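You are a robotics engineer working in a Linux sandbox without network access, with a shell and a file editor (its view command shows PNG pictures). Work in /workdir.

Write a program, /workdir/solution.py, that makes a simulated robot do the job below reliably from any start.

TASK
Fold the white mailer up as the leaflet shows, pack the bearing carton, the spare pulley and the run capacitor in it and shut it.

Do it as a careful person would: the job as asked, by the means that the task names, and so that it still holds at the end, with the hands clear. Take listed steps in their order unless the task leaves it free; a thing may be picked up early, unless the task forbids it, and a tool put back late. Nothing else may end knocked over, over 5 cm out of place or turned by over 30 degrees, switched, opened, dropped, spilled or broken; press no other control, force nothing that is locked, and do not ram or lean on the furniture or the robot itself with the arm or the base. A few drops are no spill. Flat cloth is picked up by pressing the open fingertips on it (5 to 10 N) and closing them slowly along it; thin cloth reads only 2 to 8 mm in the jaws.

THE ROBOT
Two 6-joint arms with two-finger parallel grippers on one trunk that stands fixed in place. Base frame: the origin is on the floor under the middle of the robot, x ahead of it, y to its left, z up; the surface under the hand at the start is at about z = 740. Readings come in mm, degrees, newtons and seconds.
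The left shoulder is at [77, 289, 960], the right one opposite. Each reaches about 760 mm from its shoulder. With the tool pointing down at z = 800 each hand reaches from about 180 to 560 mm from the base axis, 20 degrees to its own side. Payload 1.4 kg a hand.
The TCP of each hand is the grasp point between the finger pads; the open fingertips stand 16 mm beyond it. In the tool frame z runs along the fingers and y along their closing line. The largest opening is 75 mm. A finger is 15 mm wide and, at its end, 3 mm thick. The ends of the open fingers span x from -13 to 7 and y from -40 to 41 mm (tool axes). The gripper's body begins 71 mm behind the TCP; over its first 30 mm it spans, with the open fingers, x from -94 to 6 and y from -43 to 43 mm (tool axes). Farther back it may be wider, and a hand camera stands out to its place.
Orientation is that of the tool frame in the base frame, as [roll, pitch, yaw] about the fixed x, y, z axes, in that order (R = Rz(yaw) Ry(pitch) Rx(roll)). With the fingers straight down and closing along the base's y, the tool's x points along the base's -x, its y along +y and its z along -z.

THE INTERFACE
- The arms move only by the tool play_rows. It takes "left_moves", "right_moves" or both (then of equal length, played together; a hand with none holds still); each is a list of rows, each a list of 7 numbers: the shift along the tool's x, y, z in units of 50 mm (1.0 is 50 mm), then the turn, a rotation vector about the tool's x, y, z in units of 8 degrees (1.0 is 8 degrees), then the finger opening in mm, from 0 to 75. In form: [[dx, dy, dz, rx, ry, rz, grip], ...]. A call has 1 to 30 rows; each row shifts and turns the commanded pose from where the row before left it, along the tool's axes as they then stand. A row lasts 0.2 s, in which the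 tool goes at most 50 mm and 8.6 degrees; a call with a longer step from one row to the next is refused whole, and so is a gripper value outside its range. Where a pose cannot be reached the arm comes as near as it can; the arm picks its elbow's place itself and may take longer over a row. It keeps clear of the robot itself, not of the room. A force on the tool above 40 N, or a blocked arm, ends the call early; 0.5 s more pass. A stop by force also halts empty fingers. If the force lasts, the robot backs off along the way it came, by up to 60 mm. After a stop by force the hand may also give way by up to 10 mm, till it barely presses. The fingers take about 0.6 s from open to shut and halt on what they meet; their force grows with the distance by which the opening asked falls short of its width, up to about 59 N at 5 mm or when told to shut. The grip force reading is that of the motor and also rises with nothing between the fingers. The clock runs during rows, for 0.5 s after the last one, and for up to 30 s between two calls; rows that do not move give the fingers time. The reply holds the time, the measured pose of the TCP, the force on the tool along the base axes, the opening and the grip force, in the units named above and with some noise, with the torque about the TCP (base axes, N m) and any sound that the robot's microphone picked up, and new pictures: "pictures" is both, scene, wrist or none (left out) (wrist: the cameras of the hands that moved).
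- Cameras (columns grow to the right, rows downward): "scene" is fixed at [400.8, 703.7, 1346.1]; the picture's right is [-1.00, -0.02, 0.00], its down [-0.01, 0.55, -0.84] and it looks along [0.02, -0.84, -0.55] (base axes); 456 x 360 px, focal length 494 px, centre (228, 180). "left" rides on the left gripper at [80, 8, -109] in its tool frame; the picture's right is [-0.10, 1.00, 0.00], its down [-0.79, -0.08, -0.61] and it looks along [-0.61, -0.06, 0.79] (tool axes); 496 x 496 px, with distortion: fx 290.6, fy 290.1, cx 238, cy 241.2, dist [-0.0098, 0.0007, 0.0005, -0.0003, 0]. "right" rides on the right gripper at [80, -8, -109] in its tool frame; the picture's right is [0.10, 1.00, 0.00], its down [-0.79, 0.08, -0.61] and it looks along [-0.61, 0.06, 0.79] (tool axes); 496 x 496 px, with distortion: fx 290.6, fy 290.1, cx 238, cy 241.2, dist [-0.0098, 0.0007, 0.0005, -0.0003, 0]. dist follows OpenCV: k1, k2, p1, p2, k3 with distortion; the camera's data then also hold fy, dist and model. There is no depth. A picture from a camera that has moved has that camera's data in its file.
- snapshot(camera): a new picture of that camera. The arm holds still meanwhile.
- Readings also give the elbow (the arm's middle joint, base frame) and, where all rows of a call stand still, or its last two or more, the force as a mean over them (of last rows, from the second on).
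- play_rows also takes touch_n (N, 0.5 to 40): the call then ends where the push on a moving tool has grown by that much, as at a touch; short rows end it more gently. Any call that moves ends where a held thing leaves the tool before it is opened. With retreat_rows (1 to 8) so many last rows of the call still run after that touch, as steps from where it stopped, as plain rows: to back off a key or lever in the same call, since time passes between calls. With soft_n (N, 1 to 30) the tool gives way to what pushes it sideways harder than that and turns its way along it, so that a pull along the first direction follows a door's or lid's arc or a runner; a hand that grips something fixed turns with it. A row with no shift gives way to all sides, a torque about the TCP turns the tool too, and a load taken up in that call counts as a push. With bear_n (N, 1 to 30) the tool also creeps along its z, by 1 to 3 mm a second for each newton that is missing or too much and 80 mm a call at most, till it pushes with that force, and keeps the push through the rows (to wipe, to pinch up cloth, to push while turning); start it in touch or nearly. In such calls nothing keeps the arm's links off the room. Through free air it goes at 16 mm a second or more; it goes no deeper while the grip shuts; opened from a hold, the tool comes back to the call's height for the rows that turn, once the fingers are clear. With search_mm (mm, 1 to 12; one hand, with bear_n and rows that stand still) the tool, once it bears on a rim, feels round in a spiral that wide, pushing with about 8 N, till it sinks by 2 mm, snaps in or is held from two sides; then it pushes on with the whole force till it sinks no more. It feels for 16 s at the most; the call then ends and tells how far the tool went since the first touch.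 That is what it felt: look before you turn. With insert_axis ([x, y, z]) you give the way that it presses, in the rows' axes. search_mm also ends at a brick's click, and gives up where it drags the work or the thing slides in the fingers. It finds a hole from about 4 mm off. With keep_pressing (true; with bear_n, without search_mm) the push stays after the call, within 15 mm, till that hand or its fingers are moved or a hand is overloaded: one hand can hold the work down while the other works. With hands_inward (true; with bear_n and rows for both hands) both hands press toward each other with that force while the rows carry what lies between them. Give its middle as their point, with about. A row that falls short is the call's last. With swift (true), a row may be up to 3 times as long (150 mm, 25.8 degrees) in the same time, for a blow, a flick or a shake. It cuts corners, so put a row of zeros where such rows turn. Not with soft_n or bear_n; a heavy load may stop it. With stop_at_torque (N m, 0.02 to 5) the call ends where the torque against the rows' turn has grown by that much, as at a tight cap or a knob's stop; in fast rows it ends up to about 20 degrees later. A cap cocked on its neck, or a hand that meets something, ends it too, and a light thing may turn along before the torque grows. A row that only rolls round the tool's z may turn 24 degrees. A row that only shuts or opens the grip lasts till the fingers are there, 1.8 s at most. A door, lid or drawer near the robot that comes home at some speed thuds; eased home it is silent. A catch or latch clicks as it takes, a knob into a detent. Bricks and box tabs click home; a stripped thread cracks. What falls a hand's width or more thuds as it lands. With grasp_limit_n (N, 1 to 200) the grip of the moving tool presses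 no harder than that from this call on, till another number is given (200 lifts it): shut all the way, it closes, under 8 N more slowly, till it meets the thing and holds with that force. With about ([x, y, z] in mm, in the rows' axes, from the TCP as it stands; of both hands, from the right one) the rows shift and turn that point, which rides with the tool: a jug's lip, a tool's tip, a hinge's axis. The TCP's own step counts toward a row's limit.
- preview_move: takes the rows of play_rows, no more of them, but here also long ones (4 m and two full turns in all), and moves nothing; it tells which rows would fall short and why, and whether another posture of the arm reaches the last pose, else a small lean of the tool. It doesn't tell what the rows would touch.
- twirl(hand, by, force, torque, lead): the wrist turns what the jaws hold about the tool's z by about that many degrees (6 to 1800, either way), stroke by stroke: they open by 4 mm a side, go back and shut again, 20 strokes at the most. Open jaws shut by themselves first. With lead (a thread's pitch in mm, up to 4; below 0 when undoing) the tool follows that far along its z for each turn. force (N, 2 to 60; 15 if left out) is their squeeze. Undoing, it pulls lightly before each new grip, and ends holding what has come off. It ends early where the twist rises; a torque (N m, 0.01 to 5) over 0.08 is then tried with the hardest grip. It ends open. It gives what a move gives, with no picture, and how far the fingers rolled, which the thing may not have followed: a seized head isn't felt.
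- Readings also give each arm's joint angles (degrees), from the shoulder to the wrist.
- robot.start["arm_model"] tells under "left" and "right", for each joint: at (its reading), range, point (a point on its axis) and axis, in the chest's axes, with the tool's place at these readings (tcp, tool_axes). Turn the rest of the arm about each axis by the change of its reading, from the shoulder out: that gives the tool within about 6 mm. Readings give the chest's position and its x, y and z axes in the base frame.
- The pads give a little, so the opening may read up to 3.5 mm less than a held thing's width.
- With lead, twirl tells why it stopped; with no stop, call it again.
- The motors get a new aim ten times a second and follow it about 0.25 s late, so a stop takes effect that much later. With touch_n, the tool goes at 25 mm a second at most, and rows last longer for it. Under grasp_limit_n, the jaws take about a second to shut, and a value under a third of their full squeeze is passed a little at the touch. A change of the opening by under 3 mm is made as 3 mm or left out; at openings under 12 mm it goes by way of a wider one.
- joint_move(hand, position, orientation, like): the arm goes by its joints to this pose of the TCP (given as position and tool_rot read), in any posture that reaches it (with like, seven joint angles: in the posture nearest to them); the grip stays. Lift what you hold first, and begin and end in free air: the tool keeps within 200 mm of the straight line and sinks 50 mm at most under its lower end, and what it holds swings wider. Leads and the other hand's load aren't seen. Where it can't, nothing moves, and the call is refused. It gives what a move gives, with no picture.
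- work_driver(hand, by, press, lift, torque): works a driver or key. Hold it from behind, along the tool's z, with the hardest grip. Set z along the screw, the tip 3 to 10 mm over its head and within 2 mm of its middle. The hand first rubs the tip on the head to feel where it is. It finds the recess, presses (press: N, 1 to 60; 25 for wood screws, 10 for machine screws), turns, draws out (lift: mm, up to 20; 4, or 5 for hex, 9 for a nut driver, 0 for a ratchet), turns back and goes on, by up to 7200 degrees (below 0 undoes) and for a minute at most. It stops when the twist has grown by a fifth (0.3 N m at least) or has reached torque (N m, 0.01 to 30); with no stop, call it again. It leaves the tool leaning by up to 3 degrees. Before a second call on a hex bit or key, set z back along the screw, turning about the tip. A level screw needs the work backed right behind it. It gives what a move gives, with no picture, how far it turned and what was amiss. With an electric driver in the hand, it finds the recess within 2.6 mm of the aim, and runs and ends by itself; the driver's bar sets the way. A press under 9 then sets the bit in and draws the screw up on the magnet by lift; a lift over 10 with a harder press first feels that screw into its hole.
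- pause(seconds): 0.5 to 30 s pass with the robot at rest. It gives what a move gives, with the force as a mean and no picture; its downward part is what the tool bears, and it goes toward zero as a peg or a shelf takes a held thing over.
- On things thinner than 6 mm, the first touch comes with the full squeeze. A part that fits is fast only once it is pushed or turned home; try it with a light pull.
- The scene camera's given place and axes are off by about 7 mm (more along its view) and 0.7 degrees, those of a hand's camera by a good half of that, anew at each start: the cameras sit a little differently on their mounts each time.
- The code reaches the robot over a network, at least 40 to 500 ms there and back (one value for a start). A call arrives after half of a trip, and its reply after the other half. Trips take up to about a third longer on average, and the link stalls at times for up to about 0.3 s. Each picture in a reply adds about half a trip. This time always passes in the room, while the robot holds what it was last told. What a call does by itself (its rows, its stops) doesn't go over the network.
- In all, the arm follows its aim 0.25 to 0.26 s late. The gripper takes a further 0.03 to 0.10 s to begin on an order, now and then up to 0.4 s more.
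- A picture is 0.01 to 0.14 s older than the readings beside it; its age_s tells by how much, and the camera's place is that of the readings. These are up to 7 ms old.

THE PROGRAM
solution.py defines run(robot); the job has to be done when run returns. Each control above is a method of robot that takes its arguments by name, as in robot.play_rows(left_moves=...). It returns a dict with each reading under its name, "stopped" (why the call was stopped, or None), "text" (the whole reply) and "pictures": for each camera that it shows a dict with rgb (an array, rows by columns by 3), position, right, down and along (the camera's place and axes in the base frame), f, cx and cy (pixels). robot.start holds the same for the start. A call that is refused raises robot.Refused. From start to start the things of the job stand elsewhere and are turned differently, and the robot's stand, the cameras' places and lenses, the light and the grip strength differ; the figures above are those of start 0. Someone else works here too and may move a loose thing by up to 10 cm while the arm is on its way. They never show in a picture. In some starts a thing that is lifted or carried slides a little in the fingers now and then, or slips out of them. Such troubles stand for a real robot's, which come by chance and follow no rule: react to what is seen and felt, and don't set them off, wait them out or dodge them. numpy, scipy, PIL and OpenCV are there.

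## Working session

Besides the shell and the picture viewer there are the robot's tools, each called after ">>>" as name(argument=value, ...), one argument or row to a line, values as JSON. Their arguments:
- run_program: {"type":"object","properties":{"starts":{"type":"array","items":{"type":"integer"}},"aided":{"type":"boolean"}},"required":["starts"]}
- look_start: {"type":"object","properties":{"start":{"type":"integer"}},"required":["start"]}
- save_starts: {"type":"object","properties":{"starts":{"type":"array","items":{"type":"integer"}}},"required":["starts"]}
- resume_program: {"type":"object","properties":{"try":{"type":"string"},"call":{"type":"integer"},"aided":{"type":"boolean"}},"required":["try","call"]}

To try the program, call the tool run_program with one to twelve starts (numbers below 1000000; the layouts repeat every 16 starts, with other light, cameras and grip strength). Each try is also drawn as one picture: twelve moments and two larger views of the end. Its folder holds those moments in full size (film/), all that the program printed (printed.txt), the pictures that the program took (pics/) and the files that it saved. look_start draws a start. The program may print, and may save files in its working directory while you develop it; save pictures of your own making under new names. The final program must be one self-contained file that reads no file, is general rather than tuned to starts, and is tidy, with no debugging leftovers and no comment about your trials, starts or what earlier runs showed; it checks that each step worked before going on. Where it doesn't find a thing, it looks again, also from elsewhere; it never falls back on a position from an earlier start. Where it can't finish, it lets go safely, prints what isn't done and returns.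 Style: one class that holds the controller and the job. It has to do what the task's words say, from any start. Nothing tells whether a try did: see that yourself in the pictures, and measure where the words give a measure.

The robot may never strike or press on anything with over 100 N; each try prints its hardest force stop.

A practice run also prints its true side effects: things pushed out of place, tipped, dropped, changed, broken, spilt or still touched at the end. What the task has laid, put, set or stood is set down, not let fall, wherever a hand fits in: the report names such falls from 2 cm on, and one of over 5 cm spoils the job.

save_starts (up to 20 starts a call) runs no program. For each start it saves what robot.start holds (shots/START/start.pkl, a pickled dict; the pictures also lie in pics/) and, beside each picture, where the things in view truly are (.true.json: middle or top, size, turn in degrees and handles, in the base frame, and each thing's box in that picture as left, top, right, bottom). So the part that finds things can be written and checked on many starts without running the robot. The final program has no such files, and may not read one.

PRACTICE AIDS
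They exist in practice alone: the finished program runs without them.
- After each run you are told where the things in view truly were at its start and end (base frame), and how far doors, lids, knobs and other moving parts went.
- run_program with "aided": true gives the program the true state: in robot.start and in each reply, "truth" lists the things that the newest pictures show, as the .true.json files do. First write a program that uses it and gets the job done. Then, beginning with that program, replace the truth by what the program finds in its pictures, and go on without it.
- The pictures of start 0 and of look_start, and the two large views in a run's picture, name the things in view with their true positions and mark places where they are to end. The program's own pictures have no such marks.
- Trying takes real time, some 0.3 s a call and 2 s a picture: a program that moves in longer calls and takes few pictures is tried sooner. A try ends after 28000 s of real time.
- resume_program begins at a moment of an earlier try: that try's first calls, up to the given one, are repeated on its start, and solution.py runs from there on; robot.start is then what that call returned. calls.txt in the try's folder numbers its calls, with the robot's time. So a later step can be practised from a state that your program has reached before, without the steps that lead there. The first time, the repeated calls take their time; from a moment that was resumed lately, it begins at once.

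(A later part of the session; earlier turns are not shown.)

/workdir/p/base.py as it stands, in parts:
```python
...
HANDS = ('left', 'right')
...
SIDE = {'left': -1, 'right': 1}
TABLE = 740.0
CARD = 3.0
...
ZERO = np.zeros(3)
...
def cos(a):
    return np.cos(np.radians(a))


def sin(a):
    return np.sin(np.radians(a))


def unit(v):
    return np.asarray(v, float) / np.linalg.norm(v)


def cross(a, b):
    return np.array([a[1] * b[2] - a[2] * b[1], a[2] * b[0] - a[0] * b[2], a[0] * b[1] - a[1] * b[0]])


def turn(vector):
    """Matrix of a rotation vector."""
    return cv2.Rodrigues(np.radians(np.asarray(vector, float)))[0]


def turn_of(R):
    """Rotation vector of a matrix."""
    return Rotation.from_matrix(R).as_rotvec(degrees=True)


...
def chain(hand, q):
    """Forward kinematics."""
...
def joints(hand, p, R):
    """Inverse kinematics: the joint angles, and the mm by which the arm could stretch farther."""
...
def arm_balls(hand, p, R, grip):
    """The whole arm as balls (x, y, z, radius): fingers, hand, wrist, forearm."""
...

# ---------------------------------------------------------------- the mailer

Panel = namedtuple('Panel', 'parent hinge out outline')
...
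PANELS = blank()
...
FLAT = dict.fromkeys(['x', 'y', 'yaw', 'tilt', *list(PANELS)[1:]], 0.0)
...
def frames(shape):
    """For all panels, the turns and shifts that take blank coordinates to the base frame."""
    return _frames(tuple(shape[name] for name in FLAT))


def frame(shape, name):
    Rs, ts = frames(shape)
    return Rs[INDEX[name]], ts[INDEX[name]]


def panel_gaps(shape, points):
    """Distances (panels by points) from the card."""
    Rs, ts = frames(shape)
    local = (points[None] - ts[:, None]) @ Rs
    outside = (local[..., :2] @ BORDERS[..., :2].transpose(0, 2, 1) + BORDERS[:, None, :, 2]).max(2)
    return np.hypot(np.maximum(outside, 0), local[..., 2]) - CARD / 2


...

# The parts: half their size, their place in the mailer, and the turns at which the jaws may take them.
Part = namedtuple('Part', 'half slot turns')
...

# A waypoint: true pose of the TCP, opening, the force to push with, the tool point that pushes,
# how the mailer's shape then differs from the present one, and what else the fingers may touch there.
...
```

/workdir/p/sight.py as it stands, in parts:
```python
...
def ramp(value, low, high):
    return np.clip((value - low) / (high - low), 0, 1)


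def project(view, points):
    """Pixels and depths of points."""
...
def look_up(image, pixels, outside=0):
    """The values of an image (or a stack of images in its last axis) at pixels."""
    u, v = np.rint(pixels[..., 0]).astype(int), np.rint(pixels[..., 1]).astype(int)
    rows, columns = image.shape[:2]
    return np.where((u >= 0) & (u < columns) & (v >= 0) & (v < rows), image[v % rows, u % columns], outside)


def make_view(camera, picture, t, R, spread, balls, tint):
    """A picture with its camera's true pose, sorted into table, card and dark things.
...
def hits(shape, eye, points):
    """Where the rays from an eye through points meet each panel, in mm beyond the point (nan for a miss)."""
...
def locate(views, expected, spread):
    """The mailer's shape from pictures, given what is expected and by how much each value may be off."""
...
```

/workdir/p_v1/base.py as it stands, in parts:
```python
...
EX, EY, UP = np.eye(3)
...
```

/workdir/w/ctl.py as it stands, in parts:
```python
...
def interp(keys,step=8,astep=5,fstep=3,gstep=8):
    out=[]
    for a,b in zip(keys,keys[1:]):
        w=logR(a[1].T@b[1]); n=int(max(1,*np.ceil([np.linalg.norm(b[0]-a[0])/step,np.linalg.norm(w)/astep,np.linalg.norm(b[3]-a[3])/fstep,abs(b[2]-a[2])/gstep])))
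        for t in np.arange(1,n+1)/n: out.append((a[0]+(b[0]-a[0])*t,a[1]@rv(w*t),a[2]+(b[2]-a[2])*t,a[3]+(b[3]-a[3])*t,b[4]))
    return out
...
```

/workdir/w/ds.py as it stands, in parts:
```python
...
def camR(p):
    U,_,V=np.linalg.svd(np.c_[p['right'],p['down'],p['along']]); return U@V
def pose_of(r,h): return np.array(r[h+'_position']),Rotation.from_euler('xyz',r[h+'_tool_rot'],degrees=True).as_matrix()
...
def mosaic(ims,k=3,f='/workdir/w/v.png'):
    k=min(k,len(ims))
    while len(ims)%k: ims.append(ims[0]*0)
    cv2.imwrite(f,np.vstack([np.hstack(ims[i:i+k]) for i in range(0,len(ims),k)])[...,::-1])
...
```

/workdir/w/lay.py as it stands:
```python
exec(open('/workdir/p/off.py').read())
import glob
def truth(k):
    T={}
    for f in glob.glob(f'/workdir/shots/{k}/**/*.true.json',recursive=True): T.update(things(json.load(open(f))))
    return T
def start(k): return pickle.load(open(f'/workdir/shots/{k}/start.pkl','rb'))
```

View /workdir/w/v.png

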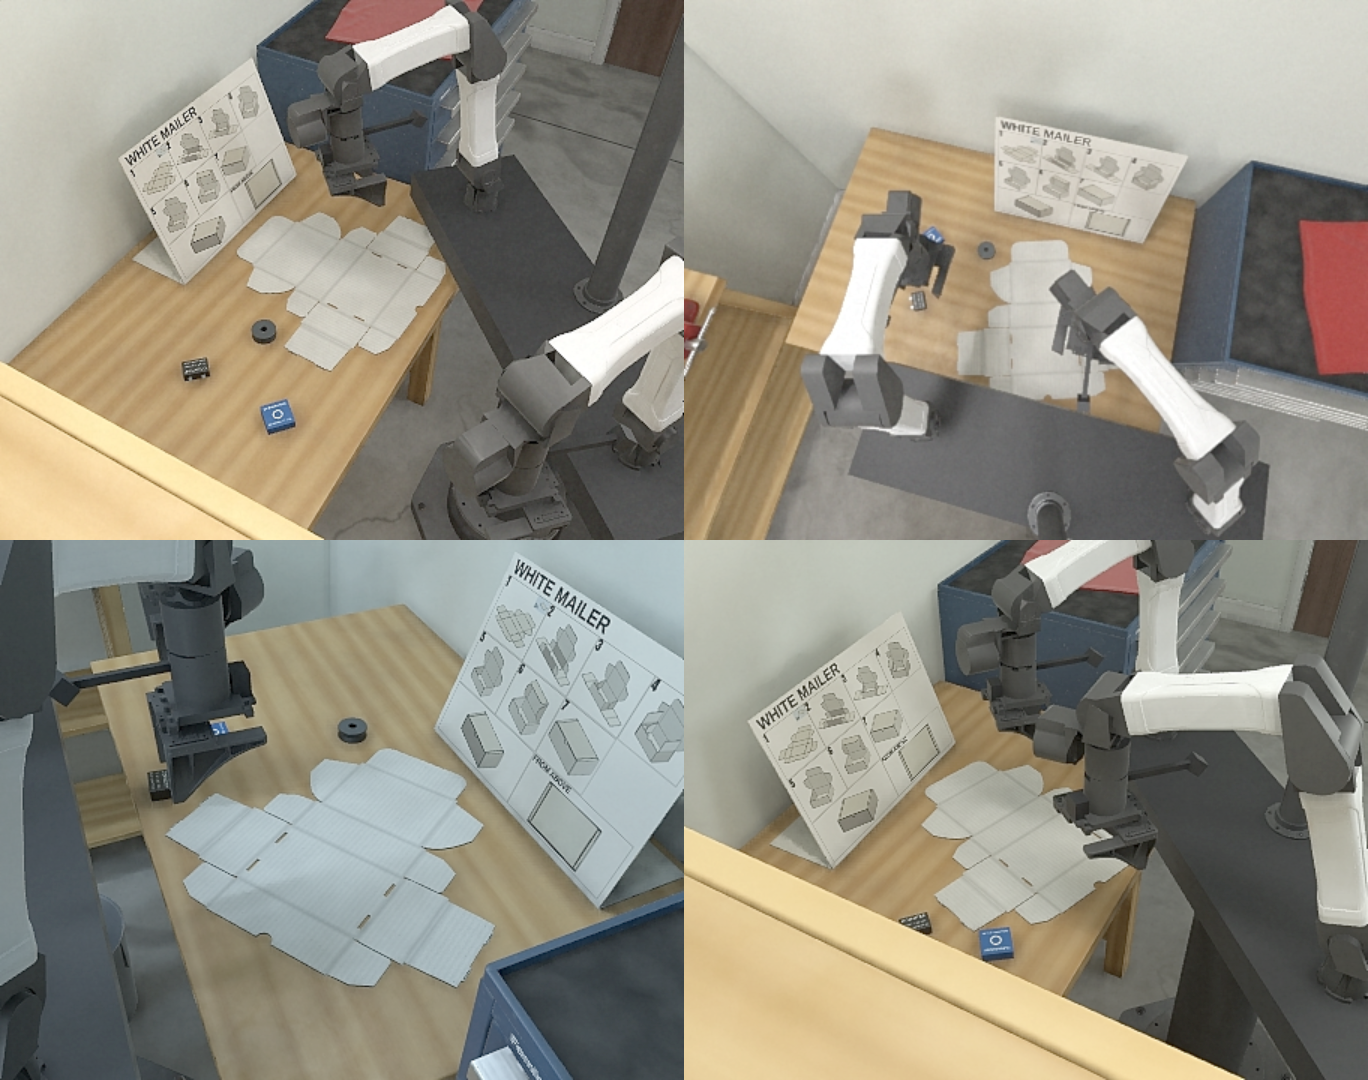

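```bash
cd /workdir; cat > w/t.py <<'E'
exec(open('/workdir/w/ds.py').read()); exec(open('/workdir/w/lay.py').read().split('\n',1)[1])
D={1:((183,283),(297,176),dict(b=(257,44),f=(432,97),tl=(118,155),tr=(252,58))),15:((311,211),(459,243),dict(b=(568,160),f=(538,363),tl=(312,117),tr=(504,154))),8:((435,188),(600,368),dict(f=(487,425),tl=(515,12))),14:((146,328),(271,208),dict(b=(254,42),f=(453,88),tl=(64,178),tr=(219,72)))}
rays={}
for k,(a,b,c) in D.items():
    p=start(k)['pictures']['scene']; ray=lambda q: camR(p)@((q[0]/1.5-p['cx'])/p['f'],(q[1]/1.5-p['cy'])/p['f'],1); t=p['position']
    on=lambda q: t+ray(q)*(740-t[2])/ray(q)[2]
    A,B=on(a),on(b); X=unit(B-A); R=np.c_[X,cross(UP,X),UP]; print(k,A,B,np.linalg.norm(B-A))
    for n,q in c.items(): rays.setdefault(n,[]).append(((t-(A+B)/2)@R,unit(ray(q)@R)))
    if k==15: print('table',[(on(q)-(A+B)/2)@R for q in ((187,127),(102,343),(512,199),(486,400))])
for n,L in rays.items():
    M=[np.eye(3)-np.outer(d,d) for o,d in L]; P=np.linalg.solve(sum(M),sum(m@o for m,(o,d) in zip(M,L))); print(n,P,[round(np.linalg.norm(m@(P-o))) for m,(o,d) in zip(M,L)])
E
python3 w/t.py
```

```text
1 [ 691.7 -369.5  740. ] [ 382.5 -650.4  740. ] 417.76377100436537
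15 [622.5 303.9 740. ] [ 631.2 -116.5  740. ] 420.5504256394468
table [array([-635.5,  177. ,    0. ]), array([-648.7, -476.5,    0. ]), array([336.6, 163.4,   0. ]), array([ 339.6, -392.9,    0. ])]
8 [734.7 163.1 740. ] [ 733.7 -260.7  740. ] 423.7994126040787
14 [ 713.  -242.7  740. ] [ 423.1 -537.5  740. ] 413.44330557620947
b [332.5 135.1 276. ] [46, 12, 34]
f [ 354.9 -301.4  257.2] [34, 18, 16, 42]
tl [-207.8  101.   286.5] [1, 3, 4, 3]
tr [203.8  99.5 291.7] [4, 2, 3]
```

```bash
cd /workdir
cat >> p/sight.py <<'E'


# ---------------------------------------------------------------- seeing the table and the parts

def from_above(view, image, points):
    """An image's values at points, and how much they count: nothing where the camera does not see them."""
    pixels, depth = project(view, points)
    return look_up(image, pixels), (look_up(view.robot, pixels) > depth) * (depth > 60) * np.minimum(400 / depth, 1.5)


def grid(centre, R, half, step):
    """Points of a level square; rows run along R's second axis, columns along its first."""
    line = np.arange(-half, half + 1, step)
    return centre + line[None, :, None] * R[:, 0] + line[:, None, None] * R[:, 1]


def card_mask(view, shape):
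    mask = np.zeros(view.red.shape, 'u1')
    for R, t, panel in zip(*frames(shape), PANELS.values()):
        cv2.fillConvexPoly(mask, np.clip(project(view, panel.outline @ R[:, :2].T + t)[0], -3000, 3000).astype('i4'), 1)
    return cv2.dilate(mask, np.ones((7, 7)))


Room = namedtuple('Room', 'origin R left right front back board')


def find_room(views, shape):
    """The free rectangle of the table round the mailer, and where the leaflet behind it ends on the left."""
    origin, half, step = np.array([shape['x'], shape['y'], TABLE]), 150, 5
    points = grid(origin, np.eye(3), half * step, step)
    votes, weights = 0, 0.3
    for view in views:
        top, weight = from_above(view, np.maximum(view.wood, card_mask(view, shape) * view.card), points)
        weight = weight * np.where(top > 0.5, 1, 0.25 + 0.25 * from_above(view, view.light, points)[0])
        votes, weights = votes + (2 * top - 1) * weight, weights + weight
    votes = (votes / weights).astype('f4')

    def ends(profile):
        total = np.r_[0, np.cumsum(profile - 1e-3)]
        return total[:half].argmin(), half + total[half:].argmax()

    found = []
    for angle in range(-160, -19):
        turned = cv2.warpAffine(votes, cv2.getRotationMatrix2D((half, half), angle, 1), votes.shape)
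        front, back = ends(turned[:, half - 30:half + 20].sum(1))
        left, right = ends(turned[front:back].sum(0))
        behind = turned[back + 3:back + 25, left:half].sum(0)
        found.append((turned[front:back, left:right].sum(), angle, left, right, front, back, left + np.cumsum(behind).argmax()))
    _, angle, *limits = max(found)
    return Room(origin, turn(UP * angle), *((np.array(limits) - half - 0.5) * step))


def part_mask(view, shape):
    """How much each pixel looks like one of the parts."""
    dimmer = np.percentile(view.red[view.robot > 400], 70) - view.red
    plain = np.where(card_mask(view, shape), ramp(dimmer, 0.5, 0.75), 1) * (1 - view.wood)
    return np.maximum(plain, ramp(dimmer, 1.0, 1.3))


def part_scores(view, mask, shape, part, centre, yaw, shifts):
    """How well a part's outline and colour suit a picture at each of some shifts, and how much of it is in view."""
    half, count = PARTS[part].body, 16 if PARTS[part].round else 4
    angles = 45 + np.arange(count) * 360 / count
    ring = np.c_[cos(angles), sin(angles), 0 * angles] * half * (1 if PARTS[part].round else 2 ** 0.5) @ turn(UP * yaw).T
    middle, depth = project(view, centre)
    hull = cv2.convexHull(project(view, centre + np.r_[ring + UP * half[2], ring - UP * half[2]])[0].astype('f4'))[:, 0]
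    hull = np.r_[hull, hull[:1]]
    run = np.r_[0, np.cumsum(np.linalg.norm(np.diff(hull, axis=0), axis=1))]
    border = np.array([np.interp(np.linspace(0, run[-1], 48, endpoint=False), run, line) for line in hull.T]).T
    top = project(view, centre + UP * half[2] + (np.mgrid[-6:7:2, -6:7:2, :1].reshape(3, -1).T / 10 * half) @ turn(UP * yaw).T)[0]
    pixels = np.r_[np.concatenate([middle + (border - middle) * k for k in (0.88, 0.96, 1.04, 1.12)]), top]
    rays = np.c_[(pixels - (view.lens['cx'], view.lens['cy'])) / view.lens['f'], np.ones(len(pixels))] @ view.R.T
    ground = view.t + rays * ((centre[2] - view.t[2]) / np.minimum(rays[:, 2:], -1e-3))
    pixels = pixels + (project(view, centre + shifts)[0] - middle)[:, None]
    seen = (look_up(view.robot, pixels) > max(depth, 400)) * ~(hits(shape, view.t, ground) < 0).any(0) * (depth > 60)
    like = (look_up(mask, pixels[:, :192]) - 0.5) * np.repeat((1, 1, -1, -1), 48) / 96
    blue = ramp(-look_up(view.warmth, pixels[:, 192:]), 0.35, 0.7)
    printed = (1 - blue) * ramp(look_up(view.red, pixels[:, 192:]) - np.median(look_up(view.red, top)), 0.3, 0.6)
    colour = ((blue - 0.35) * PARTS[part].blue + (printed - 0.07) * PARTS[part].printed - look_up(view.wood, pixels[:, 192:])) / 49
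    weight = min(1, 350 / depth)
    return np.sum(np.c_[like, np.minimum(colour, 0.015)] * seen, 1) * weight, seen.mean() * weight


def fit_part(views, masks, shape, part, centre):
    """The best pose of a part near a point: its score from 0 to about 1, its centre and its turn."""
    centre = np.r_[centre[:2], TABLE + PARTS[part].half[2] + CARD * (panel_gaps(shape, centre[None] * (1, 1, 0) + UP * TABLE).min() < 2)]
    yaws = [0] if PARTS[part].round else range(0, 180, 15)
    for reach, step in ((18, 3), (4, 1)):
        shifts, found = grid(ZERO, np.eye(3), reach, step).reshape(-1, 3), []
        for yaw in yaws:
            total, weight = (sum(a) for a in zip(*(part_scores(*pair, shape, part, centre, yaw, shifts) for pair in zip(views, masks))))
            found.append((total.max() / (weight + 0.15), yaw, total.argmax()))
        best, yaw, i = max(found)
        centre, yaws = centre + shifts[i], [0] if PARTS[part].round else yaw + np.arange(-9, 10, 3)
    return best, centre, yaw


def find_parts(views, shape, room, parts):
    """The centres and turns of those of the parts that can be seen on the table."""
    masks, step = [part_mask(view, shape) for view in views], 4
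    points = grid(room.origin + UP * 14, room.R, 720, step)
    x, y = np.moveaxis((points - room.origin) @ room.R, 2, 0)[:2]
    votes, weights = 0, 0.2
    for view, mask in zip(views, masks):
        like, weight = from_above(view, mask, points)
        like, inner, outer = like * weight, (9, 9), (21, 21)
        votes = votes + np.maximum(1.2 * cv2.blur(like, inner) - 1.2 * cv2.blur(like, outer), 0)
        weights = weights + cv2.blur(weight, inner)
    votes = votes / np.sqrt(weights) * (x > room.left) * (x < room.right) * (y > room.front) * (y < room.back + 150 * (x < room.board))
    fits = []
    for _ in range(6):
        spot = points.reshape(-1, 3)[votes.argmax()]
        if votes.max() > 0.1:
            fits += [(*fit_part(views, masks, shape, part, spot), part) for part in PARTS]
        votes[np.linalg.norm(points - spot, axis=2) < 42] = 0
    found = {}
    for quality, centre, yaw, part in sorted(fits, key=lambda fit: -fit[0]):
        if quality > 0.35 and part not in found and all(np.linalg.norm(centre - other[0]) > 35 for other in found.values()):
            found[part] = centre, yaw, quality
    return {part: found[part] for part in parts if part in found}
E
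python3 - <<'E'
s=open('/workdir/p/base.py').read()
a=s.index("# The parts: half"); b=s.index("# A waypoint:")
s=s[:a]+'''# The parts: half their size with and without what stands out, their place in the mailer, the turns at which
# the jaws may take them, whether they are round, and how much blue and white print tell for or against them.
Part = namedtuple('Part', 'half body slot turns round blue printed')
PARTS = {'bearing carton': Part(np.array([25, 25, 9]), np.array([25, 25, 9]), (-34, -14), range(0, 360, 90), False, 1, 0),
         'spare pulley': Part(np.array([24, 24, 9.5]), np.array([24, 24, 9.5]), (18, 27), range(0, 360, 45), True, -1, -1),
         'run capacitor': Part(np.array([24, 22, 10]), np.array([24, 16, 10]), (33, -25), (0, 180), False, -1, 1)}

'''+s[b:]
open('/workdir/p/base.py','w').write(s)
E
cat > w/t.py <<'E'
exec(open('/workdir/w/ds.py').read()); exec(open('/workdir/w/lay.py').read().split('\n',1)[1])
ROOMS={}
for k in range(16):
    S=start(k); T=truth(k); m=T['white mailer']; out=[]; V=[]; sh={**FLAT,'x':m['centre'][0],'y':m['centre'][1],'yaw':m['yaw']}
    balls=np.vstack([arm_balls(h,*pose_of(S,h),75) for h in HANDS])
    for cam,pic in S['pictures'].items():
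        v=make_view(cam,pic,pic['position'],camR(pic),(7,.7) if cam=='scene' else (8,3),balls,0.03)
        f=locate([v],sh,{**dict.fromkeys(FLAT,.01),'x':20,'y':20,'yaw':3})
        if f.found>.55:
            v=f.views[0]; (R0,t0),(R1,t1)=frame(f.shape,'floor'),frame(sh,'floor'); v.t=R1@R0.T@(v.t-t0)+t1; v.R=R1@R0.T@v.R; V.append(v)
    t0=time.time(); r=find_room(V,sh); t1=time.time(); P=find_parts(V,sh,r,PARTS); ROOMS[k]=tuple(r)
    print(k,round(turn_of(r.R)[2]),np.array(r[2:]),f'{t1-t0:.1f} {time.time()-t1:.1f}s',' | '.join(f"{n[:3]} {P[n][2]:.2f} {np.linalg.norm(P[n][0][:2]-T[n]['centre'][:2]):.0f} {(P[n][1]-T[n]['yaw']+45)%90-45 if n[0]=='b' else (P[n][1]-T[n]['yaw']+90)%180-90 if n[0]=='r' else 0:.0f}" if n in P and n in T else n[:3]+' '+str((n in P,n in T)) for n in PARTS))
pickle.dump(ROOMS,open('/workdir/w/rooms.pkl','wb'))
E
python3 w/t.py
```

```text
0 -87 [-572.5  282.5 -237.5  557.5 -572.5] 0.1 1.5s bea 1.00 1 4 | spa 0.90 1 0 | run 0.72 3 4
1 -55 [-242.5  402.5 -242.5  752.5 -242.5] 0.1 1.0s bea 0.77 3 5 | spa 0.84 2 0 | run 0.54 378 47
2 -61 [-312.5  332.5 -177.5  672.5 -312.5] 0.1 1.6s bea 0.88 2 0 | spa 0.58 506 0 | run 0.59 6 -6
3 -49 [-217.5  327.5 -327.5  657.5 -217.5] 0.1 1.1s bea 0.85 1 2 | spa 0.61 439 0 | run 0.78 4 -5
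4 -98 [-712.5  292.5 -167.5  297.5 -267.5] 0.1 1.5s bea 0.95 3 -2 | spa 0.95 4 0 | run 0.81 6 1
5 -101 [-582.5  337.5 -117.5  577.5 -582.5] 0.1 1.6s bea 0.84 5 0 | spa 1.02 2 0 | run 0.53 3 0
6 -136 [-592.5  332.5 -142.5  352.5 -182.5] 0.1 1.1s bea 0.83 2 -3 | spa 0.60 1 0 | run 0.59 4 -1
7 -44 [-177.5  352.5 -312.5  622.5 -177.5] 0.1 1.0s bea 0.79 1 1 | spa 0.65 2 0 | run 0.61 426 4
8 -90 [-672.5  297.5 -197.5  297.5 -322.5] 0.1 1.5s bea 0.90 1 -2 | spa 0.72 3 0 | run 0.86 4 1
9 -140 [-617.5  302.5 -147.5  347.5 -222.5] 0.1 1.0s bea (False, True) | spa 0.74 4 0 | run 0.69 422 -20
10 -48 [-182.5  332.5 -267.5  627.5 -182.5] 0.1 1.0s bea (False, True) | spa 0.61 1 0 | run 0.52 490 -20
11 -142 [-627.5  282.5 -182.5  332.5 -302.5] 0.1 1.1s bea (False, True) | spa 0.85 2 0 | run 0.66 4 2
12 -91 [-682.5  302.5 -117.5  357.5 -272.5] 0.1 1.6s bea 0.83 3 -1 | spa 1.03 1 0 | run 0.85 3 0
13 -44 [-212.5  297.5 -307.5  627.5 -212.5] 0.1 1.0s bea 0.91 2 -5 | spa 0.55 355 0 | run 0.64 6 3
14 -137 [-652.5  287.5 -167.5  327.5 -252.5] 0.1 1.5s bea 0.95 1 2 | spa (False, True) | run 0.63 256 42
15 -95 [-677.5  312.5 -142.5  347.5 -297.5] 0.1 1.5s bea 0.78 2 0 | spa 1.08 0 0 | run 0.67 4 -1
```

```bash
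cd /workdir; python3 - <<'E'
s=open('/workdir/p/sight.py').read()
a=s.index("    found = []\n    for angle in range(-160"); b=s.index("def part_mask")
s=s[:a]+'''    def turned(angle):
        return cv2.warpAffine(votes, cv2.getRotationMatrix2D((half, half), float(angle), 1), votes.shape)

    def straightness(angle):
        sums = turned(angle).sum(0), turned(angle).sum(1)
        return sum(np.sum((line[2:] - line[:-2]) ** 2) for line in sums)

    votes *= ramp(np.linalg.norm(points - origin, axis=2), half * step, half * step - 150)
    square, rooms = max(np.arange(0, 90, 0.5), key=straightness), []
    for angle in (square - 180, square - 90):
        table = turned(angle)
        front, back = ends(table[:, half - 30:half + 20].sum(1))
        left, right = ends(table[front:back].sum(0))
        board = left + np.cumsum(table[back + 3:back + 25, left:half].sum(0)).argmax()
        rooms.append(Room(origin, turn(UP * angle), *((np.array([left, right, front, back, board]) - half - 0.5) * step)))
    return max(rooms, key=lambda room: room.front + origin @ room.R[:, 1])


'''+s[b:]
open('/workdir/p/sight.py','w').write(s)
s=open('/workdir/p/base.py').read()
s=s.replace('''# ---------------------------------------------------------------- the mailer
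''','''def body_balls(hand, q):
    """The upper arm, and its half of the plank that it stands on, as balls."""
    c = chain(hand, q)
    upper = [(*(c.shoulder + (c.elbow - c.shoulder) * t), 45) for t in np.arange(-0.2, 1.1, 0.15)]
    return np.array(upper + [(x, -SIDE[hand] * y, 875, 30) for x in range(-40, 161, 40) for y in range(20, 400, 37)])


# ---------------------------------------------------------------- the mailer
''')
open('/workdir/p/base.py','w').write(s)
s=open('/workdir/w/t.py').read()
s=s.replace("for h in HANDS])","for h in HANDS]+[body_balls(h,joints(h,*pose_of(S,h))[0]) for h in HANDS])")
s=s.replace("ROOMS={}","ROOMS={}; ims=[]").replace("    print(k,","    if k in (0,1,2,5,9,10,14,15,12): v=V[0]; ims.append(np.hstack([(np.dstack([part_mask(v,sh),v.wood*.5,(v.robot<5000)*.7])*255).astype('u1')]))\n    print(k,")+"mosaic(ims)\n"
open('/workdir/w/t.py','w').write(s)
E
python3 w/t.py
```

```text
0 -137 [-602.5  392.5 -187.5  307.5 -142.5] 0.2 1.6s bea 1.01 2 4 | spa 0.90 0 0 | run 0.72 3 4
1 -134 [-727.5  337.5 -162.5  327.5 -182.5] 0.2 1.0s bea 0.79 3 2 | spa 0.85 2 0 | run 0.53 1 2
2 -136 [-632.5  312.5 -197.5  307.5 -212.5] 0.2 1.5s bea 0.88 2 0 | spa 0.74 3 0 | run 0.59 5 -12
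3 -134 [-652.5  332.5 -192.5  307.5 -207.5] 0.2 1.0s bea 0.87 2 2 | spa 0.68 3 0 | run 0.77 3 1
4 -90 [-677.5  302.5 -137.5  297.5 -212.5] 0.2 1.6s bea 0.95 3 1 | spa 1.00 4 0 | run 0.82 5 1
5 -141 [-547.5  402.5 -137.5  382.5 -117.5] 0.2 1.5s bea 0.84 4 0 | spa 1.03 2 0 | run 0.53 2 -3
6 -138 [-582.5  327.5 -142.5  352.5 -197.5] 0.2 1.0s bea 0.84 2 -3 | spa 0.60 1 0 | run 0.57 5 14
7 -134 [-617.5  312.5 -177.5  332.5 -302.5] 0.2 1.1s bea 0.80 1 1 | spa 0.66 2 0 | run 0.60 425 4
8 -90 [-672.5  297.5 -197.5  297.5 -322.5] 0.2 1.6s bea 0.90 1 -2 | spa 0.72 3 0 | run 0.86 4 1
9 -138 [-622.5  312.5 -142.5  347.5 -212.5] 0.2 1.1s bea (False, True) | spa 0.74 4 0 | run 0.69 422 -20
10 -136 [-622.5  357.5 -162.5  327.5 -252.5] 0.2 1.1s bea 0.40 17 13 | spa 0.50 14 0 | run 0.57 494 -20
11 -131 [-632.5  327.5 -172.5  322.5 -227.5] 0.2 1.0s bea (False, True) | spa 0.86 2 0 | run 0.67 4 5
12 -90 [-677.5  307.5  -92.5  357.5 -262.5] 0.2 1.5s bea 0.85 1 -1 | spa 1.02 1 0 | run 0.88 2 0
13 -134 [-632.5  307.5 -207.5  287.5 -232.5] 0.2 1.0s bea 0.91 2 -5 | spa 0.74 2 0 | run 0.67 5 0
14 -133 [-622.5  322.5 -162.5  322.5 -222.5] 0.2 1.5s bea 0.96 1 2 | spa 0.59 419 0 | run 0.57 457 45
15 -90 [-662.5  317.5 -107.5  342.5 -242.5] 0.2 1.5s bea 0.78 2 0 | spa 1.06 0 0 | run 0.67 3 -1
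```

View /workdir/w/v.png

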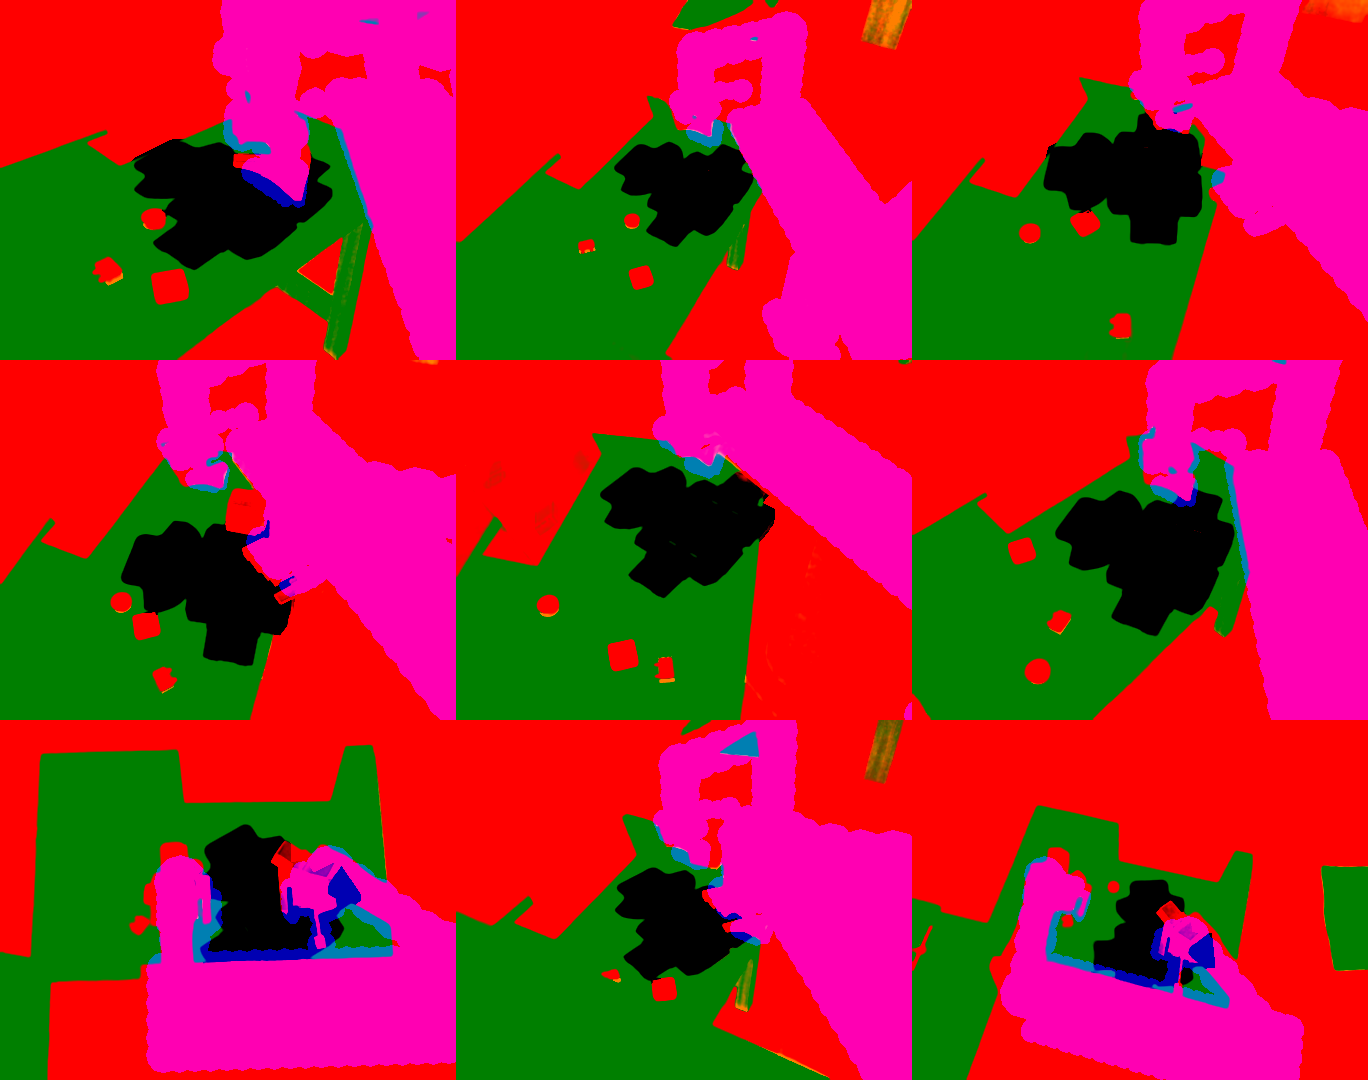

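```bash
cd /workdir; sed 's/  */ /g' runs/041_start0/out.txt | grep '^#' | cut -c1-260 | sed -n '1p;12p;18,19p;22,24p;27,29p'; sed 's/  */ /g' runs/045_start0/out.txt | grep '^#' | cut -c1-260 | tail -2; sed 's/  */ /g' runs/031_start0/out.txt | grep '^#' | cut -c1-200 | sed -n '3p;6,7p;20,21p;24,27p;30,33p'
```

```text
# 390 l tips [-312 -21 91] [-251 22 91] err [ 0 -3 2] g75/0 [408.0, -152.0, 741.0] -108.0 0 front=89 lbe=90 lo=90 lt=85 li=95 rfe=90 rbe=90 ro=90 rt=81 ri=98
# 426 l tips [-6 32 16] [41 32 16] err [-1 -3 3] g47/28 [407.0, -150.0, 741.0] -109.0 0 front=89 back=89 lbe=90 lo=90 lt=85 li=95 ro=90 rt=81 ri=98
# 449 l tips [-246 -7 7] [-218 31 7] err [4 0 1] g47/29 [407.0, -150.0, 741.0] -109.0 0 front=89 back=89 lbe=90 lo=90 lt=85 li=95 ro=90 rt=81 ri=98
# 452 l tips [ 9 -22 94] [ 56 -22 93] err [ 0 -1 -3] g47/29 [407.0, -150.0, 741.0] -109.0 0 front=89 back=89 lt=85 li=95 rfe=90 ro=90 rt=81 ri=98
# 467 l tips [-35 63 209] [-35 61 210] err [ 1 0 -1] g2/59 [408.0, -150.0, 742.0] -109.0 0 front=89 back=89 tuck=1 lo=90 lt=85 li=95 ro=90 rt=81
# 474 r tips [ 50 65 134] [ 49 55 134] err [ 3 -2 0] g10/0 [408.0, -150.0, 742.0] -109.0 0 front=89 back=90 lbe=90 lt=85 ro=90 rt=81 ri=98 rw=172
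# 478 r tips [112 100 166] [109 25 166] err [0 0 1] g75/0 [408.0, -150.0, 742.0] -109.0 0 back=90 lbe=90 lt=85 li=95 ro=90 rt=81 ri=98 rw=94
# 497 l tips [-57 68 117] [-55 58 117] err [-9 2 -3] g10/15 [413.0, -153.0, 742.0] -109.0 0 front=90 back=90 lfe=90 lo=90 lt=85 li=94 lw=172 rw=94
# 501 l tips [-129 86 116] [-114 13 117] err [ 3 -1 -4] g75/0 [413.0, -153.0, 742.0] -109.0 0 front=90 back=90 lfe=90 lo=90 lt=85 li=94 lw=94 ri=98 rw=94
# 506 l tips [-456 -300 179] [-385 -277 179] err [ 2 1 -1] g75/0 [413.0, -153.0, 741.0] -109.0 0 front=90 back=90 lfe=90 lo=90 lt=85 li=94 lw=94 ri=98 rw=94
# 562 r tips [ 8 -96 140] [ 9 -22 140] err [1 2 0] g75/0 [424.0, -156.0, 741.0] -110.0 0 front=89 back=91 lid=91 tuck=89 lo=90 lt=85 li=94 lw=94 ri=98 rw=93
# 566 r tips [185 -96 183] [255 -72 183] err [-3 -2 3] g75/0 None None None front=89 lid=91 tuck=89 lo=90 lt=85 li=94 ro=90 rt=81 rw=93
# 82 r tips [-35 -80 90] [-35 -40 90] err [-2 0 0] g40/0 [380.0, -126.0, 741.0] -128.0 0 front=78 lfe=-6
# 97 r tips [ 16 -86 86] [ 16 -46 90] err [-2 2 1] g40/0 [384.0, -126.0, 742.0] -128.0 0 front=84 lfe=-11 rfe=-11
# 106 r tips [ 3 -83 89] [ 3 -44 92] err [ 3 2 -3] g40/0 [389.0, -142.0, 742.0] -107.0 0 front=84 lfe=-11 rfe=-11
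# 214 l tips [-61 -62 41] [-61 -60 41] err [-1 2 2] g2/59 [387.0, -147.0, 742.0] -110.0 0 front=84 lfe=-3 lbe=80 rfe=-11 rbe=82
# 219 r tips [ 140 -136 63] [128 -67 37] err [-2 -7 3] g75/0 [389.0, -146.0, 742.0] -109.0 0 front=84 lfe=-2 lbe=80 rfe=12
# 228 r tips [ 65 -73 43] [ 60 -39 32] err [1 4 1] g36/0 [389.0, -146.0, 742.0] -110.0 0 front=84 lfe=-2 lbe=80 rfe=155 rbe=82
# 232 r tips [ 96 -78 113] [84 -8 89] err [-2 -1 -1] g75/0 [389.0, -146.0, 742.0] -110.0 0 front=84 lfe=-2 lbe=80 rfe=84 rbe=82
# 236 r tips [ 96 -84 113] [ 86 -14 89] err [-2 -1 -1] g75/0 [385.0, -147.0, 741.0] -110.0 0 front=84 lfe=-8 lbe=80 rfe=84 rbe=82
# 244 r tips [ 49 -51 57] [ 49 -54 56] err [-10 10 17] g3/59 [397.0, -146.0, 743.0] -111.0 1 front=88 lfe=-8 lbe=80 rfe=107 rbe=82
# 255 l tips [ -76 -103 33] [-75 -28 37] err [-4 -2 0] g75/0 [398.0, -147.0, 743.0] -112.0 1 front=88 lfe=148 lbe=80 rfe=107 rbe=82 ro=1
# 258 l tips [-64 -68 36] [-64 -40 39] err [-3 6 3] g28/1 [397.0, -146.0, 743.0] -111.0 1 front=88 lfe=170 lbe=80 rfe=107 rbe=82 ro=1
# 262 l tips [ -82 -106 87] [-82 -32 92] err [-2 0 -4] g75/0 [397.0, -145.0, 743.0] -111.0 1 front=87 lfe=95 lbe=80 rfe=107 rbe=82 ro=1
# 266 l tips [ -75 -117 87] [-75 -42 92] err [-2 0 -4] g75/0 [398.0, -150.0, 742.0] -108.0 0 front=85 lfe=95 lbe=80 rfe=84 rbe=82
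```

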